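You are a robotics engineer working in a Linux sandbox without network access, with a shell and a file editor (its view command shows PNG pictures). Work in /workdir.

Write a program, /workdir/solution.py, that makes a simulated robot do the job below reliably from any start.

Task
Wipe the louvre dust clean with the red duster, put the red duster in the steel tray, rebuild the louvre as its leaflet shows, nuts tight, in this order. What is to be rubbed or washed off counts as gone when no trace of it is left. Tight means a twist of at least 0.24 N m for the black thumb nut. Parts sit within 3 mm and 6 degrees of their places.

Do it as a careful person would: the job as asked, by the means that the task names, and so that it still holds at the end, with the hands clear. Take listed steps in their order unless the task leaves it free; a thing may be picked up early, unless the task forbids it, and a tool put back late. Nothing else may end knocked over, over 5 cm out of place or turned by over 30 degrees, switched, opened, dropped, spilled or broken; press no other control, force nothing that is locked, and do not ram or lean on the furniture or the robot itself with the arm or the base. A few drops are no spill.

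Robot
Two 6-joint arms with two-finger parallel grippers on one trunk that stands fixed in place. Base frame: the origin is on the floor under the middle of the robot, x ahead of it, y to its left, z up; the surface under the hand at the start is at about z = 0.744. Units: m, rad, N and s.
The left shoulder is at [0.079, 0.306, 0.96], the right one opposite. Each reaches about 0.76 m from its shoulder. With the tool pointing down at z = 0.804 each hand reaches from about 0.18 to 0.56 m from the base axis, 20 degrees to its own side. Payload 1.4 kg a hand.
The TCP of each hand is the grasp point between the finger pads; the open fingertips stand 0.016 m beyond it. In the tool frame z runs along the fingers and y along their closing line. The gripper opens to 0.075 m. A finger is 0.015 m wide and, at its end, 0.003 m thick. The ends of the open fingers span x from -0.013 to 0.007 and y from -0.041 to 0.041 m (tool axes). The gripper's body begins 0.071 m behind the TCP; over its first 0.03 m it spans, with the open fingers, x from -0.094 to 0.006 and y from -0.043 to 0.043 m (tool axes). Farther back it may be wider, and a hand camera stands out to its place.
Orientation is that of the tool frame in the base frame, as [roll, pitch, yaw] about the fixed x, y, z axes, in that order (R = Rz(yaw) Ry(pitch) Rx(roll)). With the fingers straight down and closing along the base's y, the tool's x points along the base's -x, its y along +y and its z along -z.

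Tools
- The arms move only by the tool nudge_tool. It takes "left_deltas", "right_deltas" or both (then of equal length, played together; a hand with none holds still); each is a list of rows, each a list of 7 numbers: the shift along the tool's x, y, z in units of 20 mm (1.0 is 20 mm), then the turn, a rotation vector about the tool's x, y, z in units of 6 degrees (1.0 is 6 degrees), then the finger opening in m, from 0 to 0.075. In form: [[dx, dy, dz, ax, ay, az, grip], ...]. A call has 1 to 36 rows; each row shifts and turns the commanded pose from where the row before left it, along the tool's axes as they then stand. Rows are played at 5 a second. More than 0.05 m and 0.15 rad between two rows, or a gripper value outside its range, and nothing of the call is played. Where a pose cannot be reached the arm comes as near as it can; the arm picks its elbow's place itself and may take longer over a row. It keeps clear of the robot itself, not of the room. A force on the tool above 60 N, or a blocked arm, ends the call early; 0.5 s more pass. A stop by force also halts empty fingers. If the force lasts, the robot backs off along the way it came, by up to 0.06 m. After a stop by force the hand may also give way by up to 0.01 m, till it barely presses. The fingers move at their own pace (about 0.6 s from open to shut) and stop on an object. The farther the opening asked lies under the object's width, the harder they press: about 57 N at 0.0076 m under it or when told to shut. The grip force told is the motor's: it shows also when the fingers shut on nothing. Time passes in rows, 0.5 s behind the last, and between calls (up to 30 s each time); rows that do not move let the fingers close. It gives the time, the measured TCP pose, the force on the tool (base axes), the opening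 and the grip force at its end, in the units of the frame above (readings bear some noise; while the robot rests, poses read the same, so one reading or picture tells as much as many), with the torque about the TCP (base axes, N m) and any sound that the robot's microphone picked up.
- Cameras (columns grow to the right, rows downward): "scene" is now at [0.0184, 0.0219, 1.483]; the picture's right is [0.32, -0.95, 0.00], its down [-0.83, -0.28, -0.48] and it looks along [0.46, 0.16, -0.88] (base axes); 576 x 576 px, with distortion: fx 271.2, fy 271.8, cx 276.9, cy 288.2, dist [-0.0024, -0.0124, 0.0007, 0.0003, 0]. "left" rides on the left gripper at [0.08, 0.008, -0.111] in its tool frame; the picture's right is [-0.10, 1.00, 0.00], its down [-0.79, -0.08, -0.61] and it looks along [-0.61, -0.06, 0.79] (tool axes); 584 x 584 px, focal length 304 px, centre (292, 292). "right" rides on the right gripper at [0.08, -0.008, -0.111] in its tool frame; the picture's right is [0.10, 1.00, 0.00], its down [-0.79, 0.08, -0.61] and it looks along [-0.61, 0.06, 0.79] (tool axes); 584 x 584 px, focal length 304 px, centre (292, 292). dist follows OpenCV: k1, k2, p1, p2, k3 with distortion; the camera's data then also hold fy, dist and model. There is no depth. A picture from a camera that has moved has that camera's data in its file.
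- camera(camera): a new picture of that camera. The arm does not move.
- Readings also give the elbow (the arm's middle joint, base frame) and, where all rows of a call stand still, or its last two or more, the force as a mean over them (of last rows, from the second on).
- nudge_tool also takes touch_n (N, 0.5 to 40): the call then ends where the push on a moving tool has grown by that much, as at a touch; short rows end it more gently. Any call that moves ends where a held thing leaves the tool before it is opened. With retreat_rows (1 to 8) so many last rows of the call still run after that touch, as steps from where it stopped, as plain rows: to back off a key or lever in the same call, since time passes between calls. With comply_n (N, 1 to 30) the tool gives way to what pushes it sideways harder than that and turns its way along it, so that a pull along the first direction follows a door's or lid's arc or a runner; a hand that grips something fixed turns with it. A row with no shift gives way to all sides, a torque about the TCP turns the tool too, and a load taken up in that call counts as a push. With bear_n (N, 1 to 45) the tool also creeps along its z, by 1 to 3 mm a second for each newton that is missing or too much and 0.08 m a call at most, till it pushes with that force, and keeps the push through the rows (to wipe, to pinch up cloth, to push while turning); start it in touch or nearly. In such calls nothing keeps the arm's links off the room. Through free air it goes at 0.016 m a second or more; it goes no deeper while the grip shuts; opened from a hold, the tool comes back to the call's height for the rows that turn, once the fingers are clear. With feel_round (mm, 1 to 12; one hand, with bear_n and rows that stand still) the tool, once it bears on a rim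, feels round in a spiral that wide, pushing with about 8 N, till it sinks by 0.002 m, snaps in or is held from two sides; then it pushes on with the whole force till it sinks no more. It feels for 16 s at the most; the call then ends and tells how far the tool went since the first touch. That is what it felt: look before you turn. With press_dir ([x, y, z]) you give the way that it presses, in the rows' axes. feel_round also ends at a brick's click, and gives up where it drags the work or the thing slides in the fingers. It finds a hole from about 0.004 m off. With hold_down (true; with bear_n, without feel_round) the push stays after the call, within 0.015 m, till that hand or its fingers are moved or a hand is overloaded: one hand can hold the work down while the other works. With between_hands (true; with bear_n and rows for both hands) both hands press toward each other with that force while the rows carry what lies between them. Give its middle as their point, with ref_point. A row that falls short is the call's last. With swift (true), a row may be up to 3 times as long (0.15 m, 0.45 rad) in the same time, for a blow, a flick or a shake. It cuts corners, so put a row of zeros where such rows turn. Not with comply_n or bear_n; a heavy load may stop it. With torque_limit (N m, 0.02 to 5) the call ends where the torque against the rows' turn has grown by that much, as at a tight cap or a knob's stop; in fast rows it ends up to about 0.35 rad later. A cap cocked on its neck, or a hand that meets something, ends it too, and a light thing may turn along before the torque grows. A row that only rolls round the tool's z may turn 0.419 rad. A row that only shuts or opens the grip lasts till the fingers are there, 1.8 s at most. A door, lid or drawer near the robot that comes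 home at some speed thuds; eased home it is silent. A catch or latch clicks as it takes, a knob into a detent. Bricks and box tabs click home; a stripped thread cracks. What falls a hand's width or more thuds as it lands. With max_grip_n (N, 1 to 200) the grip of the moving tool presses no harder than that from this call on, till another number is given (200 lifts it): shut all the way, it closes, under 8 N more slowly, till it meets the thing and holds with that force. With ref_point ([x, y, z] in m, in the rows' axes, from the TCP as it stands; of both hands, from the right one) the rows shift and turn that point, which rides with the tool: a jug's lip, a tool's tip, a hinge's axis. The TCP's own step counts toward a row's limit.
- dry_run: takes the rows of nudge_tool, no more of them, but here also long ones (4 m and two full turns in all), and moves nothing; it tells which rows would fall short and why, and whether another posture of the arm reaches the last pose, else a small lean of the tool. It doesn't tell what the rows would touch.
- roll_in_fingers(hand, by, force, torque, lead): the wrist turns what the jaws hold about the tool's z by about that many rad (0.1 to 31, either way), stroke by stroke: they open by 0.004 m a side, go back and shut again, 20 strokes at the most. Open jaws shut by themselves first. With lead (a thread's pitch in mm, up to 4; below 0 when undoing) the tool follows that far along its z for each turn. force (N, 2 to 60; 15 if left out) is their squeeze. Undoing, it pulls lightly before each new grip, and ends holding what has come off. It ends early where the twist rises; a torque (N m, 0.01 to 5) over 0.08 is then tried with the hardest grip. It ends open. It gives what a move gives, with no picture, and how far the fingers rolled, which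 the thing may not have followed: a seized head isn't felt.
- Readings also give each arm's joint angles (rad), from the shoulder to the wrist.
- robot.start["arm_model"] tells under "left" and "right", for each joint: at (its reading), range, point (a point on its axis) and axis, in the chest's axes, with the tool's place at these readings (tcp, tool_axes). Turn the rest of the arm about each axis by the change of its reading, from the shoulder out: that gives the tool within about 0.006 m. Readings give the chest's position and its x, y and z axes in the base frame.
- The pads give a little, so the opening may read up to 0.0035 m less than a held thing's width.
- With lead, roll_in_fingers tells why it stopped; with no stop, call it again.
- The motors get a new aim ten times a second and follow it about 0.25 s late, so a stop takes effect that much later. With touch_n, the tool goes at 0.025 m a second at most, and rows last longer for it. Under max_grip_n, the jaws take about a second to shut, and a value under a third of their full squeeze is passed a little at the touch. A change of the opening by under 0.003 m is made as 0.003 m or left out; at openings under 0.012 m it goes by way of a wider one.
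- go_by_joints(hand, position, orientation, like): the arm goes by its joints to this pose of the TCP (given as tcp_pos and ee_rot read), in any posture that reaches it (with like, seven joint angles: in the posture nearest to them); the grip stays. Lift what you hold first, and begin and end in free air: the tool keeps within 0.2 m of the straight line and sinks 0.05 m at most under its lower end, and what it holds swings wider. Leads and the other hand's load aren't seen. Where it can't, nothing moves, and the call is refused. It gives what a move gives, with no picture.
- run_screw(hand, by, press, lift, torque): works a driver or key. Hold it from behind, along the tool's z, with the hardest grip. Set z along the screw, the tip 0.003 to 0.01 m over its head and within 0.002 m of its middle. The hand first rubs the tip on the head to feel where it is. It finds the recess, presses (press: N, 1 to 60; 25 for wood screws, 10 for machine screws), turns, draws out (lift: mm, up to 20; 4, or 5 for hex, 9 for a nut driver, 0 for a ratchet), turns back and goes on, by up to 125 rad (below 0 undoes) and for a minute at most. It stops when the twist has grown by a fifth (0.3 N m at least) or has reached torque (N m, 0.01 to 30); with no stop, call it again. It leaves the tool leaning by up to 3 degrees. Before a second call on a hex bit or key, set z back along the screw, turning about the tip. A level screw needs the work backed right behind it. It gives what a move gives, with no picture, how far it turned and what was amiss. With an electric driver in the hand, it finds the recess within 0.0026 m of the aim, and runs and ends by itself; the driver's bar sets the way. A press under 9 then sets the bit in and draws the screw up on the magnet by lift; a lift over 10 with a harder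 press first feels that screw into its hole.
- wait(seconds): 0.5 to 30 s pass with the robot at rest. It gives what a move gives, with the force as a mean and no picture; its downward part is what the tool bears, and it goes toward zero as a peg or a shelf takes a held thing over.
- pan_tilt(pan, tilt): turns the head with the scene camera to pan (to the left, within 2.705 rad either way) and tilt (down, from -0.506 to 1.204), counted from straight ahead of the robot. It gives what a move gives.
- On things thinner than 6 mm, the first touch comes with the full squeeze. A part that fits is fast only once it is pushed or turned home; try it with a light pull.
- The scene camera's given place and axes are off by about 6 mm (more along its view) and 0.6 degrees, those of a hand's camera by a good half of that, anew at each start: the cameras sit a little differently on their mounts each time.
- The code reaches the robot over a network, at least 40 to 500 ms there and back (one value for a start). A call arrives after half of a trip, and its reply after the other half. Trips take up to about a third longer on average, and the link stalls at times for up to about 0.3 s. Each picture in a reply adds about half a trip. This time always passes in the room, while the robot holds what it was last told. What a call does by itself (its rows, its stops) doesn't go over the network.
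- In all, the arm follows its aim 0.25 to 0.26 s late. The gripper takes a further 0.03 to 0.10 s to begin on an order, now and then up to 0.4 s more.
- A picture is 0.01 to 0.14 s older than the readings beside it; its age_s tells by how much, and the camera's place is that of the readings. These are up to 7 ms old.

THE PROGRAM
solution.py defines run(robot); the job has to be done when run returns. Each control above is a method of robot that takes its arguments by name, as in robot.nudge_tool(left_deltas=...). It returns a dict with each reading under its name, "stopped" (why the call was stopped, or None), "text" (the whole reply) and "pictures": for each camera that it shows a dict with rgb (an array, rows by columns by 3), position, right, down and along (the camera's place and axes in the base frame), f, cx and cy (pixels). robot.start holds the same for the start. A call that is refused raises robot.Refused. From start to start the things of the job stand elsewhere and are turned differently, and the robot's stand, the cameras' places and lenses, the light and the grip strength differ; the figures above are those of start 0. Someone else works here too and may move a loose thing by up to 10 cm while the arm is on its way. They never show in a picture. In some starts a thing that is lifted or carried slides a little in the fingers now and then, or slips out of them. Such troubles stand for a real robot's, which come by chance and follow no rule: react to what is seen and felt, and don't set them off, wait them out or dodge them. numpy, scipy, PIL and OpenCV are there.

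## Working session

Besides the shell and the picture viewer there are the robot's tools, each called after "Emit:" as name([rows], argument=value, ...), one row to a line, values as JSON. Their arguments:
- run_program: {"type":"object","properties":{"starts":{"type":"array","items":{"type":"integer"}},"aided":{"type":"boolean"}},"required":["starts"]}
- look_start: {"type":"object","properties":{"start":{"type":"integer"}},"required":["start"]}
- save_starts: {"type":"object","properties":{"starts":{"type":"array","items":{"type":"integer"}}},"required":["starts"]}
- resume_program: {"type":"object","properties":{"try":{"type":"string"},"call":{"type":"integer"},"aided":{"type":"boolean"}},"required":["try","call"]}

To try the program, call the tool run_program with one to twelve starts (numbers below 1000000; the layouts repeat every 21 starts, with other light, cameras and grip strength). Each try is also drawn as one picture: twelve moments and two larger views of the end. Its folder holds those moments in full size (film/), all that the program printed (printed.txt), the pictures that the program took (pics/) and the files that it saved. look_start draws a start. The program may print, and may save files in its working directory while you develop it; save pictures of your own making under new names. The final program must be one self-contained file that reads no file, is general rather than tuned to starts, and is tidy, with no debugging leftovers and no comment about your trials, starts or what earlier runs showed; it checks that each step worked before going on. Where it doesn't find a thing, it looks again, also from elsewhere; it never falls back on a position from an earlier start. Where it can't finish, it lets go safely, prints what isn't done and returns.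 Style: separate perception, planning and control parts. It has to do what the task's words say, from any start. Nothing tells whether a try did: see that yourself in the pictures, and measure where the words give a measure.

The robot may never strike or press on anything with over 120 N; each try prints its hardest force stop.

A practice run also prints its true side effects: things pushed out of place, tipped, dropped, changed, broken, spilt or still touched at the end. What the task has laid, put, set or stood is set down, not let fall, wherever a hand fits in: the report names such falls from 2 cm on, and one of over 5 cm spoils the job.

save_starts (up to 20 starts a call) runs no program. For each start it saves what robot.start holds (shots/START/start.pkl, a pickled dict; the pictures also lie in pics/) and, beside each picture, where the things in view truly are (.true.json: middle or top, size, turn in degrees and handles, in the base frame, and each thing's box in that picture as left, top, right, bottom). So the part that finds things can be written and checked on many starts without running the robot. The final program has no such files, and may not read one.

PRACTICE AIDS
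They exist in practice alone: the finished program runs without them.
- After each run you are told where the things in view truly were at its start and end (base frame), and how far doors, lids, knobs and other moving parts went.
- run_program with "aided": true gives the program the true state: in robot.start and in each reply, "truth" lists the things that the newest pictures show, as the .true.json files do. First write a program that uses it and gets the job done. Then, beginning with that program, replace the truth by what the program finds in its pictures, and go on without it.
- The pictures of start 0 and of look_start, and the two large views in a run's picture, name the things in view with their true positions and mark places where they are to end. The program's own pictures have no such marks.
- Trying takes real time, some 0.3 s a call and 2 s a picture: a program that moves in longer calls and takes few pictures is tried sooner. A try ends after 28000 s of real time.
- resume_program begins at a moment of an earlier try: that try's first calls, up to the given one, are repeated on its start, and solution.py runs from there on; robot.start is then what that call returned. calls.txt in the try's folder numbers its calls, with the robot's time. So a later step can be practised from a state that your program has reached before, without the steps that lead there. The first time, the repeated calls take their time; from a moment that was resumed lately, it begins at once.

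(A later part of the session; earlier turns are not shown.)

```bash
cd /workdir/dev; ../sm 023_start56 | cut -c1-200; ../sm 023_start51 | cut -c1-200;  cat > /tmp/e.py <<'E'
import sys;sys.argv=['']
from t35 import *
for run in ('023_start56','023_start51'):
    j=world(run);print(sorted([(round(t.place[1,3]*1000),round(t.place[0,3]*1000),round(yaw_of(t.place)/DEG)) for t in j.room.all_of(VANE)]))
for run in ('027_start97','027_start76','020_start13'):
    j=world(run);room=j.room;arms=j.workplace.arms
    room.things=[t for t in room.things if t.part in(NUT,STRIP,TRAY)]
    n=[n for n in room.all_of(NUT) if is_out_of_reach(room,arms,n)][0]
    print(run,place_of(n.place)*1000,[(place_of(a.calibration.root)*1000).round() for a in arms],room.table,[(b.corners()[:,:2].min(0),b.corners()[:,:2].max(0)) for b in room.leaflet],[place_of(t.place) for t in room.all_of(NUT)+room.all_of(STRIP)])
    for T,w in rake_strokes(room,n,lambda nut:best_grasp(room,arms,[nut],[nut.place]).cost<2):
        print(round(yaw_of(T)/DEG),round(np.arcsin(T[2,0])/DEG),w*1000,best_grasp(room,arms,room.all_of(STRIP),[T]).cost)
E
python - < /tmp/e.py 2>&1 | tail -50
```

```text
023_start56 parts@0 off@17 tray@37 opening@46 v1@84 <84 !nohand vane> v2@108 v3@134 v4@162 v5@189 v6@213 v7@239 v8@270 v9@296 bar@320 <341 !left arm stopped: stopped i> strip@365 strip@397 n1@439 n2@4

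023_start51 parts@0 off@17 tray@41 opening@50 v1@70 v2@96 v3@124 v4@152 v5@183 v6@207 v7@235 v8@259 v9@285 bar@309 strip@342 strip@373 n1@423 n2@483 <512 !nut nogo> n3@561 n4@620 finish@683 <684 END t

[(-317, -44, -1), (-292, -43, -1), (-266, -41, -1), (-240, -41, -1), (222, -44, 3), (247, -44, 3), (273, -49, 3), (300, -47, 3), (317, -48, 3)]
[(-315, -41, -2), (-289, -41, -1), (-264, -38, -2), (-238, -38, -2), (216, -58, -9), (241, -54, -10), (273, -45, -10), (284, -40, -10), (317, -35, -10)]
027_start97 [379.41 242.43 -23.  ] [array([-345.,  354.,  175.]), array([-254., -240.,  177.])] [-0.16  0.56 -0.62  0.62] [(array([ 0.24, -0.26]), array([0.6 , 0.21]))] [array([ 0.11,  0.55, -0.02]), array([ 0.17,  0.26, -0.02]), array([-0.12,  0.18, -0.02]), array([ 0.38,  0.24, -0.02]), array([ 0.04,  0.45, -0.02]), array([ 0.05,  0.39, -0.02])]
-30 -30 [-131.64   76.     -0.  ] inf
-15 -19 [-146.82   39.34   -0.  ] inf
-15 -24 [-146.82   39.34   -0.  ] inf
-15 -30 [-146.82   39.34   -0.  ] inf
0 -19 [-152.   -0.   -0.] inf
0 -24 [-152.   -0.   -0.] inf
0 -30 [-152.   -0.   -0.] inf
15 -19 [-185.46  -49.69   -0.  ] inf
027_start76 [379.41 242.43 -23.  ] [array([-344.,  357.,  183.]), array([-256., -237.,  181.])] [-0.16  0.55 -0.62  0.61] [(array([ 0.24, -0.26]), array([0.6 , 0.21]))] [array([ 0.11,  0.55, -0.02]), array([ 0.17,  0.26, -0.02]), array([-0.12,  0.18, -0.02]), array([ 0.38,  0.24, -0.02]), array([ 0.05,  0.39, -0.02]), array([ 0.04,  0.45, -0.02])]
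-30 -30 [-131.64   76.     -0.  ] inf
-15 -19 [-146.82   39.34   -0.  ] inf
-15 -24 [-146.82   39.34   -0.  ] inf
-15 -30 [-146.82   39.34   -0.  ] inf
0 -19 [-152.   -0.   -0.] inf
0 -24 [-152.   -0.   -0.] inf
0 -30 [-152.   -0.   -0.] inf
020_start13 [379.41 242.43 -23.  ] [array([-343.,  359.,  184.]), array([-257., -235.,  186.])] [-0.16  0.55 -0.62  0.61] [(array([ 0.24, -0.26]), array([0.6 , 0.21]))] [array([ 0.11,  0.55, -0.02]), array([ 0.17,  0.26, -0.02]), array([-0.12,  0.18, -0.02]), array([ 0.38,  0.24, -0.02]), array([ 0.05,  0.39, -0.02]), array([ 0.04,  0.45, -0.02])]
-30 -30 [-131.64   76.     -0.  ] inf
-15 -19 [-146.82   39.34   -0.  ] 2.171775086374985
-15 -24 [-146.82   39.34   -0.  ] inf
-15 -30 [-146.82   39.34   -0.  ] inf
0 -19 [-152.   -0.   -0.] 2.385211031648835
0 -24 [-152.   -0.   -0.] inf
0 -30 [-152.   -0.   -0.] inf
```

```bash
cd /workdir/dev; ../lg 027_start76 335 408 | cut -c1-170 | grep -v SLID; cat > /tmp/e.py <<'E'
from dv import *
for run,n in (('027_start97',374),):
    d=data(run);r=[r for r in d['pics'] if r['n']<=n and r['cam']=='scene'][-1];j=state(run,n);room=j.room
    print([place_of(t.place)*1000 for t in room.all_of(NUT)],[room.leaflet[0].distance(place_of(t.place)) for t in room.all_of(NUT)])
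    p=getpic(run,r);o=canvas(p,3);wires(o,p,boxlines(room.leaflet[0]),sc=3)
    for t in room.things: wires(o,p,boxlines(t.box()),(0,255,255),3)
    x,y=(p.project(np.array([.2,.25,0]))*3).astype(int);Image.fromarray(o[max(y-380,0):y+300,max(x-450,0):x+450]).save('/workdir/v/a.png')
E
python - < /tmp/e.py 2>&1 | tail -50
```

```text
335  seen [0 1.3]
335 sits True ['true' ([0.8 2.6 1.0] 0)]
335 == bringing the nuts within reach t 614.2 real 913
339 stock strip(40447) strip(45385) [1 1 2 0 0 4]
339 grasp left 0.88 [-36.2 441.9 -4.8] yaw 3.7 tilt 20.0 roll 0.0 -> [-40 76.2 14.1] yaw -90.0 tilt 20.0 roll 0.0 |[-1.3 -1 -1.2] 1.5
343 fingers 0.0284 50.5
348 held fit 74/104/220 [0 0.1 0 0.1 0.1 -0.4] ['true' ([-42 5.3 13.0] 4)] mine [-42.9 2.5 22.8 -90]
355 grasp left 2.76 [-37.8 131.9 16.4] yaw -90.2 tilt 40.0 roll 0.0 -> [172.7 297.8 72.9] yaw -15.0 tilt 21.0 roll 0.0 |[-1.9 0.6 -1.8] 1.7
359 fingers 0.0281 51.5
360 ROUTE GAP -30.1
364 held fit 114/140/220 [0 -0.4 0 0.4 0 0.6] ['true' ([278.5 250.9 79.0] 12)] mine [275.8 252.8 82.8 -17.5]
364 drag left [171.8 297.9 71.7] yaw -14.8 tilt 10.4 roll -0.5 [-146.82 39.34 -0]
376 held fit 46/86/220 [0 -0.2 0 -0.2 0 -0.1] ['true' ([-42.5 -32.1 28.0] 4)] mine [-43.8 -28.2 27.8 -89.4] |[-5.1 4.5 8] 7.3
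382 stock nut(106549) nut(167260) nut(-123176) nut(379243) [1 1 2 0 0 4]
385 grasp left 2.99 [-45.3 104.1 17.4] yaw -89.7 tilt 40.0 roll -0.0 -> [158.8 301.8 77.5] yaw -15.0 tilt 21.0 roll 0.0 |[-1.8 1.3 -1.4] 1.6
389 fingers 0.0281 51.3
390 ROUTE GAP -28.9
394 held fit 49/165/220 [0 0 0 0.1 -0.1 0] ['true' ([281.5 264.5 47.0] 21)] mine [271.3 268 56.7 -15.8]
394 drag left [167.7 297.2 68.2] yaw -14.9 tilt 21.1 roll -0.7 [-146.82 39.34 -0]
402 held fit 45/166/220 [0 1.7 0 -0.1 0 -0.4] ['true' ([-41.8 37.7 21.0] 2)] mine [-41.6 50.1 26.1 -89.5] |[0.4 -1.3 6] 5.1
408 stock nut(107549) nut(167260) nut(-123176) nut(279270) [1 1 2 0 0 4]
408 == fitting trim strip 1 t 789.4 real 1044
[array([-123.42,  175.29,  -22.94]), array([106.57, 550.37, -22.64]), array([167.11, 259.59, -22.68]), array([ 499.45, -617.56,  -22.95])] [np.float64(0.3625672460202108), np.float64(0.3854520632125714), np.float64(0.10196064197815273), np.float64(0.37532664801835813)]
```

View /workdir/v/a.png

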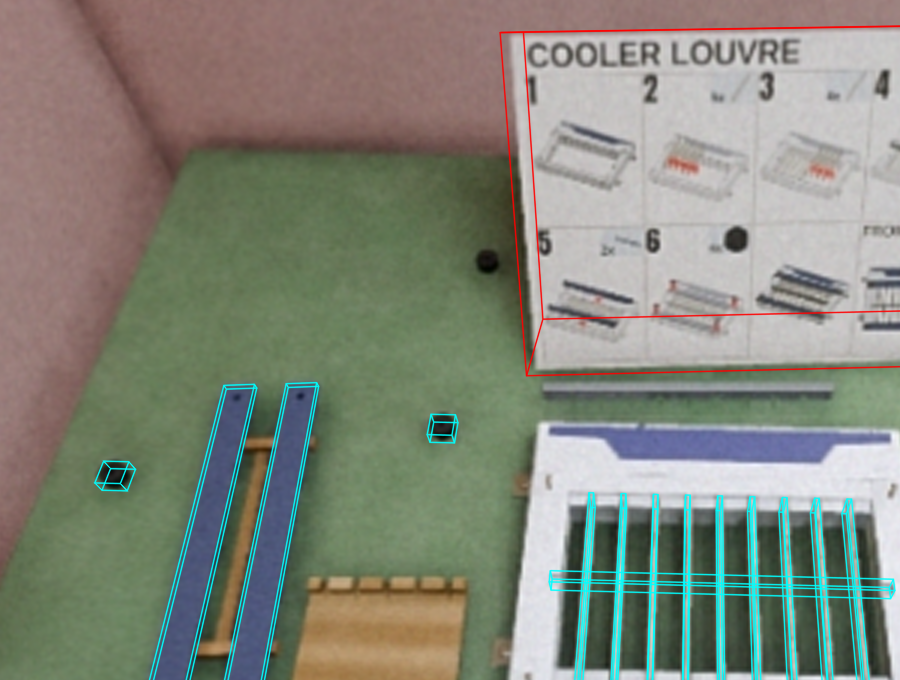

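```bash
cd /workdir && ls && wc src/* && cat src/80_cell.py
```

```text
dev
hs
keep
lg
log.txt
pics
runs
shots
sm
solution.py
sp
src
src_027
st
start0
stp
tl.py
v
   174    873   6744 src/10_geometry.py
   217   1407  10571 src/20_shapes.py
   331   2067  17859 src/30_pictures.py
    92    517   4727 src/40_calibration.py
   273   1826  14857 src/50_finding.py
   129   1045   8846 src/55_strays.py
   130    897   7368 src/60_room.py
   254   1862  14894 src/65_grasps.py
   184   1019   9741 src/70_arm.py
   213   1067  10710 src/80_cell.py
   457   2525  24563 src/85_handling.py
   168    826   8327 src/90_job.py
  2622  15931 139207 total


# ======================================================================================================
# Control: looking, and moving through the room
# ======================================================================================================


SURVEY = [np.stack(grid(u + span(0.1, 0.025), v + span(0.125, 0.025), [TABLE]), -1)
          for u, v in ((0, 0.47), (0, 0.3), (0.24, 0.47), (0.26, 0.22), (0.26, 0), (0.26, -0.25), (0, -0.3), (0.03, -0.47))]


class Workplace:
    """The two arms, the cameras and what is known of the room. One arm works while the other is parked."""

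    def __init__(self, robot):
        self.robot = robot
        self.arms = [Arm(robot, "left", 1), Arm(robot, "right", -1)]
        self.scene_whites, self.refuted = [], []
        self.base = inv(self.frame_in_base())
        self.room = Room(self.base)
        for arm in self.arms:
            mount = camera_mount(Picture(robot.start["pictures"][arm.name]), arm.reading, arm.opening)
            arm.calibration = Calibration(arm.kinematics, self.base, mount)
        self.room.table, self.room.leaflet = find_furniture(self.scene_picture(robot.start))

    def clear_view(self):
        """Parks both arms, turns the head to the frame and takes stock of the furniture."""
        frame = place_of(inv(self.base))
        self.robot.pan_tilt(pan=float(np.arctan2(frame[1], frame[0] + 0.05) / 2), tilt=1.0)
        for arm in self.arms[::-1]:
            self.park(arm)
        table, self.room.leaflet = find_furniture(self.scene_picture())
        if table[3] > self.room.table[3] + 0.05:
            self.arms[0].parked = False
        self.room.table = np.r_[table[0], max(table[1], self.room.table[1]), table[2], max(table[3], self.room.table[3])]
        if not self.arms[0].parked:
            self.clear_view()

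    def frame_in_base(self):
        place = find_frame(Picture(self.robot.start["pictures"]["scene"]))
        for pan in (0.0, 0.6, -0.6):
            if place is None:
                self.robot.pan_tilt(pan=pan, tilt=1.0)
                place = find_frame(Picture(self.robot.camera(camera="scene")["pictures"]["scene"]))
        if place is None:
            raise Trouble("the louvre's frame is not to be seen")
        return place

    def screens(self):
        """Blocks that may hide the frame's edges."""
        blocks = [thing.box(0.001) for thing in self.room.things if thing.fitted]
        return blocks + [Box(raised(block.middle, 0.011), (0.009, 0.009, 0.022)) for block in STUD_BLOCKS]

    def register(self, picture, doubt, whites):
        """Sets a picture's camera pose by the frame's edges and its colours by the frame's white."""
        fit = Fit(picture, FRAME, pose(), doubt, picture.camera, self.screens())
        found = fit.matched > 40 and fit.share > 0.55
        if found:
            picture.camera = inv(fit.place) @ picture.camera
            white = white_in(picture, self.screens())
            whites += [] if white is None else [white]
        picture.balance(np.median(whites, 0) if whites else np.ones(3))
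        return fit if found else None

    def scene_picture(self, reply=None):
        picture = Picture((reply or self.robot.camera(camera="scene"))["pictures"]["scene"])
        picture.camera = self.base @ picture.told
        picture.cover(self.arms[0].silhouette() + self.arms[1].silhouette() + [self.room.platform.corners()], 6)
        self.register(picture, spread(0.5, 5), self.scene_whites)
        return picture

    def picture(self, arm):
        """A picture from a hand's camera. Each one that shows the frame also improves the arm's calibration."""
        picture = Picture(self.robot.camera(camera=arm.name)["pictures"][arm.name])
        arm.q = arm.kinematics.inverse(picture.told @ inv(arm.told_mount))
        picture.camera = arm.calibration.camera(arm.q)
        blocks = [apply(arm.tool, corners) for corners in Hand.blocks_in_view(arm.opening)]
        picture.cover(blocks, 3)
        picture.cover(self.other(arm).silhouette() + [self.room.platform.corners(0.01)], 10)
        fit = self.register(picture, 2.25 * arm.calibration.doubt(arm.q), arm.whites)
        if fit:
            arm.calibration.learn(arm.q, picture.camera, fit.information)
        return picture

    def way_to(self, arm, joints, load=None, grip=None):
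        """Rows that take an arm to these joint angles round all that stands in the room."""
        opening = max(arm.opening, grip or 0)
        path, gap = route(self.room, arm.calibration, arm.aimed_joints, joints, opening, load)
        return arm.paced(path, 1.0 if load is None else 0.7)

    def travel(self, arm, tool, load=None, grip=None):
        arm.play(self.way_to(arm, arm.calibration.joints(tool), load, grip), grip)
        arm.anchor()
        arm.trim[:] = 0

    def park(self, arm):
        if not arm.parked:
            self.room.idle_arm = self.other(arm).blocks()
            arm.play(self.way_to(arm, parking_place(self.room, arm.calibration)))
            arm.parked = True
        self.room.idle_arm = arm.blocks()

    def other(self, arm):
        return self.arms[arm is self.arms[0]]

    def use(self, arm):
        """Clears the way for an arm, and calibrates it before its first work."""
        self.park(self.other(arm))
        if not arm.calibration.views:
            self.calibrate(arm)

    def look(self, arm, points, **wishes):
        joints, _ = viewpoint(self.room, arm.calibration, arm.q, points, **wishes)
        if joints is None:
            raise Trouble(f"the {arm.name} hand finds no place to look from")
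        arm.play(self.way_to(arm, joints, grip=Hand.OPEN), Hand.OPEN)
        return self.picture(arm)

    def calibrate(self, arm):
        outward = -place_of(arm.calibration.root)
        heading, side = np.arctan2(outward[1], outward[0]), arm.kinematics.side
        whole = [(-0.1, -0.13, 0), (-0.1, 0.13, 0), (0.15, 0.13, 0), (0.15, -0.13, 0)]
        self.look(arm, whole, nearest=0.3, gap=0.06)
        for u, v, turn, nearest in ((0.06, 0.1, 55, 0.2), (-0.04, 0.1, -15, 0.17), (0.05, -0.06, -55, 0.2), (0.1, 0, 10, 0.24)):
            self.look(arm, (u, side * v, 0), yaw=heading + side * turn * DEG, nearest=nearest, gap=0.04)
        if len(arm.calibration.views) < 3:
            raise Trouble(f"the {arm.name} camera does not find the frame")

    def take_stock(self, picture, parts, area=None):
        """Puts what a picture shows of these kinds of things in place of what was known of them there."""
        room, fresh = self.room, []
        area = room.table if area is None else area
        for part in parts:
            view = picture if part is DUSTER else picture.without(room.all_but(part))
            known = [thing for thing in room.all_of(part) if not thing.astray]
            found = things_in(view, part, area)
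            for old in known:
                points = apply(old.place, part.skin())
                in_sight = view.shows(points) & (points[:, :2] > area[::2]).all(1) & (points[:, :2] < area[1::2]).all(1)
                if in_sight.mean() > 0.85 or any(new.is_same_as(old) for new in found):
                    room.things.remove(old)
            room.things += found
            fresh += found
        return fresh

    def refute(self, thing):
        """Notes that a thing is not where it was seen. It may be close by."""
        self.refuted.append(place_of(thing.place))
        self.room.lose(thing)

    def times_refuted(self, place):
        return sum(norm(place_of(place) - other) < 0.015 for other in self.refuted)

    def overview(self, parts):
        for arm in self.arms:
            self.park(arm)
        picture = self.scene_picture()
        for thing in self.take_stock(picture, parts):
            if self.times_refuted(thing.place):
                self.room.things.remove(thing)
        return picture

    def nearest_arm(self, point):
        return min(self.arms, key=lambda arm: norm(place_of(arm.calibration.root) - point))

    def find(self, wanted):
        """Looks until as many loose things of each kind are known as wanted: from above, then with the hands."""
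        def lacking():
            return [part for part, count in wanted.items() if len(self.room.all_of(part)) < count]

        if lacking():
            picture = self.overview(lacking())
            for points in sorted(SURVEY, key=lambda points: picture.shows(points, FRAME_BLOCKS).mean()):
                if lacking():
                    arm = self.nearest_arm(points.mean(0))
                    self.use(arm)
                    self.take_stock(self.look(arm, points, nearest=0.22, gap=0.05), lacking())

    def hunt(self, arm, part, near, pictures=()):
        """Looks about a place from three sides for one more part, however it lies. Gives its place, or None."""
        if part not in Hunt.TONES:
            return None
        self.use(arm)
        ground, pictures = flat_pose(*place_of(near)[:2], -0.002, yaw_of(near)), list(pictures)
        for side in (0, 1, -1):
            if part is NUT:
                points, yaw = NUT.box(near, 0.02).corners(), heading_to(arm.calibration, place_of(near)) + side
            else:
                points, yaw = apply(ground, np.stack(grid(span(0.56, 0.28) * part.size[0], side * 0.06 + span(0.05, 0.05), [0]), -1)), None
            pictures.append(self.look(arm, points, nearest=0.2, yaw=yaw))
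        known = [thing.place for thing in self.room.things if thing.part is part]
        for place in Hunt(pictures, part, place_of(near), self.room.low_blocks()).places():
            if self.times_refuted(place) < 2 and not any(coincide(part, place, other) for other in known):
                return place
        return None

    def hunt_for(self, part, near):
        arm = min(self.arms, key=lambda arm: norm(place_of(arm.calibration.root) - place_of(near)) + 0.1 * arm.parked)
        place = self.hunt(arm, part, near)
        if place is not None:
            self.room.things.append(Thing(part, place, astray=not (part is NUT and place[2, 3] < TABLE + 0.018)))

    def one_more(self, part):
        """The loose parts of a kind. Looks for those that were lost, then for those laid out, then everywhere."""
        room = self.room
        for thing in [thing for thing in room.lost if thing.part is part]:
            room.lost.remove(thing)
            self.hunt_for(part, raised(thing.place, -max(thing.place[2, 3], 0)))
        self.find({part: 1})
        for u, v in [(0, 0), (0.13, 0), *(points.mean(0)[:2] for points in SURVEY)]:
            if not room.all_of(part):
                self.hunt_for(part, flat_pose(u, v, 0, np.pi / 2 * (u > 0.2 or v == 0)))
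        return room.all_of(part)
```

```bash
cd /workdir && cat src/90_job.py
```

```text
# ======================================================================================================
# The job
# ======================================================================================================


class Job:
    """The task's steps in their order. Each one checks its result, and raises Trouble to be tried again."""

    TRIES = 7
    STOCK = {DUSTER: 1, TRAY: 1, STRIP: 2, VANE: 9, BAR: 1, NUT: 4}
    STRIP_GOALS = [flat_pose(u, 0, STRIP.size[2], np.pi / 2) for u in STUDS[::2, 0]]
    NUT_GOALS = [pose([*stud, STRIP.size[2] + NUT.size[2]]) for stud in STUDS]

    def __init__(self, robot):
        self.robot, self.workplace, self.at_seat, self.attempt, self.rakings_left = robot, None, None, 0, 4
        self.steps = [("finding the louvre and its parts", "look_round"), ("wiping the dust off", "wipe"),
                      ("putting the duster in the tray", "stow_duster"), ("clearing the frame's opening", "clear_opening")]
        self.steps += [(f"fitting vane {i + 1}", "fit", VANE, pose([0, v, 0])) for i, v in enumerate(SLOTS)]
        self.steps += [("fitting the tie bar", "fit", BAR, flat_pose(0, 0, 0.008, np.pi / 2))]
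        self.steps += [("bringing the nuts within reach", "gather_nuts")]
        self.steps += [(f"fitting trim strip {i + 1}", "fit", STRIP, goal) for i, goal in enumerate(self.STRIP_GOALS)]
        self.steps += [(f"fitting and tightening nut {i + 1}", "screw_on", goal) for i, goal in enumerate(self.NUT_GOALS)]

    def look_round(self):
        if self.workplace is None:
            self.workplace = Workplace(self.robot)
            self.room, self.fitter, self.wiper = self.workplace.room, Fitter(self.workplace), Wiper(self.workplace)
        self.workplace.clear_view()
        self.workplace.find(self.STOCK)

    def wipe(self):
        for depth in (0.003, 0.006, 0.009):
            self.wiper.fetch_for(self.wiper.stroke_ends())
            self.wiper.wipe(depth)
            if not self.wiper.dust_left():
                return
        raise Trouble("some dust is still to be seen")

    def stow_duster(self):
        self.workplace.find({TRAY: 1})
        if not self.room.all_of(TRAY):
            raise Trouble("the tray is not to be found")
        tray = self.room.all_of(TRAY)[0]
        floor = place_of(tray.place) - (TRAY.size[2] - 0.004) * UP
        if all(np.isinf(leaning(self.room, arm, [floor + 0.02 * UP])[1]) for arm in self.workplace.arms):
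            self.workplace.refute(tray)
            raise Trouble("no hand reaches the tray")
        self.wiper.fetch_for([floor + 0.02 * UP])
        self.wiper.lay(floor)
        if not self.room.all_of(TRAY):
            self.room.things.append(tray)
        if not any(cloth.lies_in(self.room.all_of(TRAY)[0], 0.85 - 0.025 * self.attempt) for cloth in self.room.all_of(DUSTER)):
            raise Trouble("the duster does not lie inside the tray")

    def clear_opening(self):
        """Nuts that lie inside the frame would be shut in by the vanes, so they are set aside first."""
        opening = np.stack(grid((-0.07, 0.07), (-0.13, 0.13), [TABLE]), -1)
        arm = self.workplace.nearest_arm(np.zeros(3))
        for _ in range(5):
            self.workplace.use(arm)
            self.workplace.take_stock(self.workplace.look(arm, opening, nearest=0.18), [NUT], np.array([-0.1, 0.1, -0.16, 0.16]))
            inside = [nut for nut in self.room.all_of(NUT) if (np.abs(place_of(nut.place)[:2]) < (0.085, 0.135)).all()]
            if not inside:
                return
            spots = free_spots(self.room, [arm.calibration], 0.05) or free_spots(self.room, [arm.calibration], 0.03)
            self.fitter.take(inside, [pose(spot + NUT.size[2] * UP) for spot in spots])
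            self.fitter.set_down()
        raise Trouble("a nut still lies inside the frame")

    def gather_nuts(self):
        """A nut that the fingers cannot get behind is raked nearer while there is still a loose strip to do it with."""
        arms = self.workplace.arms
        if self.fitter.holding:
            self.fitter.put_aside()
        while self.rakings_left:
            self.workplace.find({NUT: len(STUDS), STRIP: 1})
            far = [nut for nut in self.room.all_of(NUT) if is_out_of_reach(self.room, arms, nut)]
            if not far or not self.room.all_of(STRIP):
                return
            self.rakings_left -= 1
            self.fitter.rake(far[0], lambda nut: best_grasp(self.room, arms, [nut], [nut.place]).cost < 2, self.STRIP_GOALS[0])

    def fetch(self, part, goal):
        things = self.workplace.one_more(part)
        if not things:
            raise Trouble(f"no {part.name} is to be found")
        things = sorted((thing for thing in things if thing.astray), key=lambda thing: -thing.place[2, 3])[:1] or things
        if part is VANE:
            things = sorted(things, key=lambda thing: -thing.place[1, 3])[:1]
        self.fitter.take(things, [goal])

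    def fit(self, part, goal):
        """After a try that got as far as the seat, looks there first, so that no seat gets a second part."""
        fitter, seat = self.fitter, SEATS[part]
        if fitter.holding and fitter.misfits > 1 and part is not VANE:
            fitter.put_aside()
        elif not fitter.holding and self.at_seat and fitter.sits_right(*self.at_seat, part, goal, seat.rest):
            return
        if not fitter.holding:
            self.fetch(part, goal)
        if not fitter.carry(seat.clear + 0.012) and part in (BAR, STRIP) and self.attempt % 3 == 0:
            fitter.put_back()
            raise Trouble(f"the {part.name} does not sit in the fingers as it should")
        self.at_seat = fitter.grasp.arm, fitter.grasp.goal @ fitter.grasp.hold
        if not fitter.insert():
            raise Trouble(f"the {part.name} does not go into its seat")
        fitter.release()
        if not fitter.sits_right(*self.at_seat, part, goal, seat.rest):
            raise Trouble(f"the {part.name} is not seen down in its seat")

    def screw_on(self, goal):
        self.fit(NUT, goal)
        nut = min(self.room.all_of(NUT, fitted=True), key=lambda nut: norm(place_of(nut.place) - place_of(goal)))
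        driver = NutDriver(self.workplace, nut)
        self.at_seat = driver.arm, driver.arm.tool
        tight = driver.run_down()
        if not (self.fitter.sits_right(*self.at_seat, NUT, goal) and tight):
            raise Trouble("the nut has not come down tight")

    def recover(self):
        """Backs the hands off the work, and forgets a part that a hand has lost."""
        if self.fitter.grasp and not self.fitter.holding:
            self.fitter.grasp.arm.set_fingers(self.fitter.grasp.arm.opening + 0.012)
            self.room.held.place = self.fitter.grasp.arm.tool @ self.fitter.in_hand
            self.room.lose(self.room.held)
            self.fitter.grasp = self.room.held = None
        for arm in self.workplace.arms:
            if arm.tool[2, 3] < 0.06:
                arm.press(within_reach(arm.calibration, raised(arm.tool, 0.07 - arm.tool[2, 3])), step=0.008)

    def do(self, action, *arguments):
        """Tries a step a few times. Gives what was wrong in the end, or None."""
        problem = self.at_seat = None
        for self.attempt in range(self.TRIES):
            try:
                if self.attempt and self.workplace:
                    self.recover()
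                return getattr(self, action)(*arguments)
            except Trouble as trouble:
                problem = str(trouble)
        return problem

    def finish(self):
        """Puts down what a hand may still hold, and takes the hands clear."""
        self.recover()
        if self.fitter.holding:
            self.fitter.put_aside()
        if self.wiper.has_duster():
            self.wiper.lay(place_of(self.room.held.place) - DUSTER.size[2] * UP)
        for arm in self.workplace.arms:
            self.workplace.park(arm)

    def run(self):
        problem = None
        while self.steps and not problem:
            problem = self.do(*self.steps[0][1:])
            if not problem:
                self.steps.pop(0)
        if self.workplace:
            self.do("finish")
        if problem:
            print(f"Not done, as {problem}: " + ", ".join(step[0] for step in self.steps) + ".")


def run(robot):
    Job(robot).run()
```

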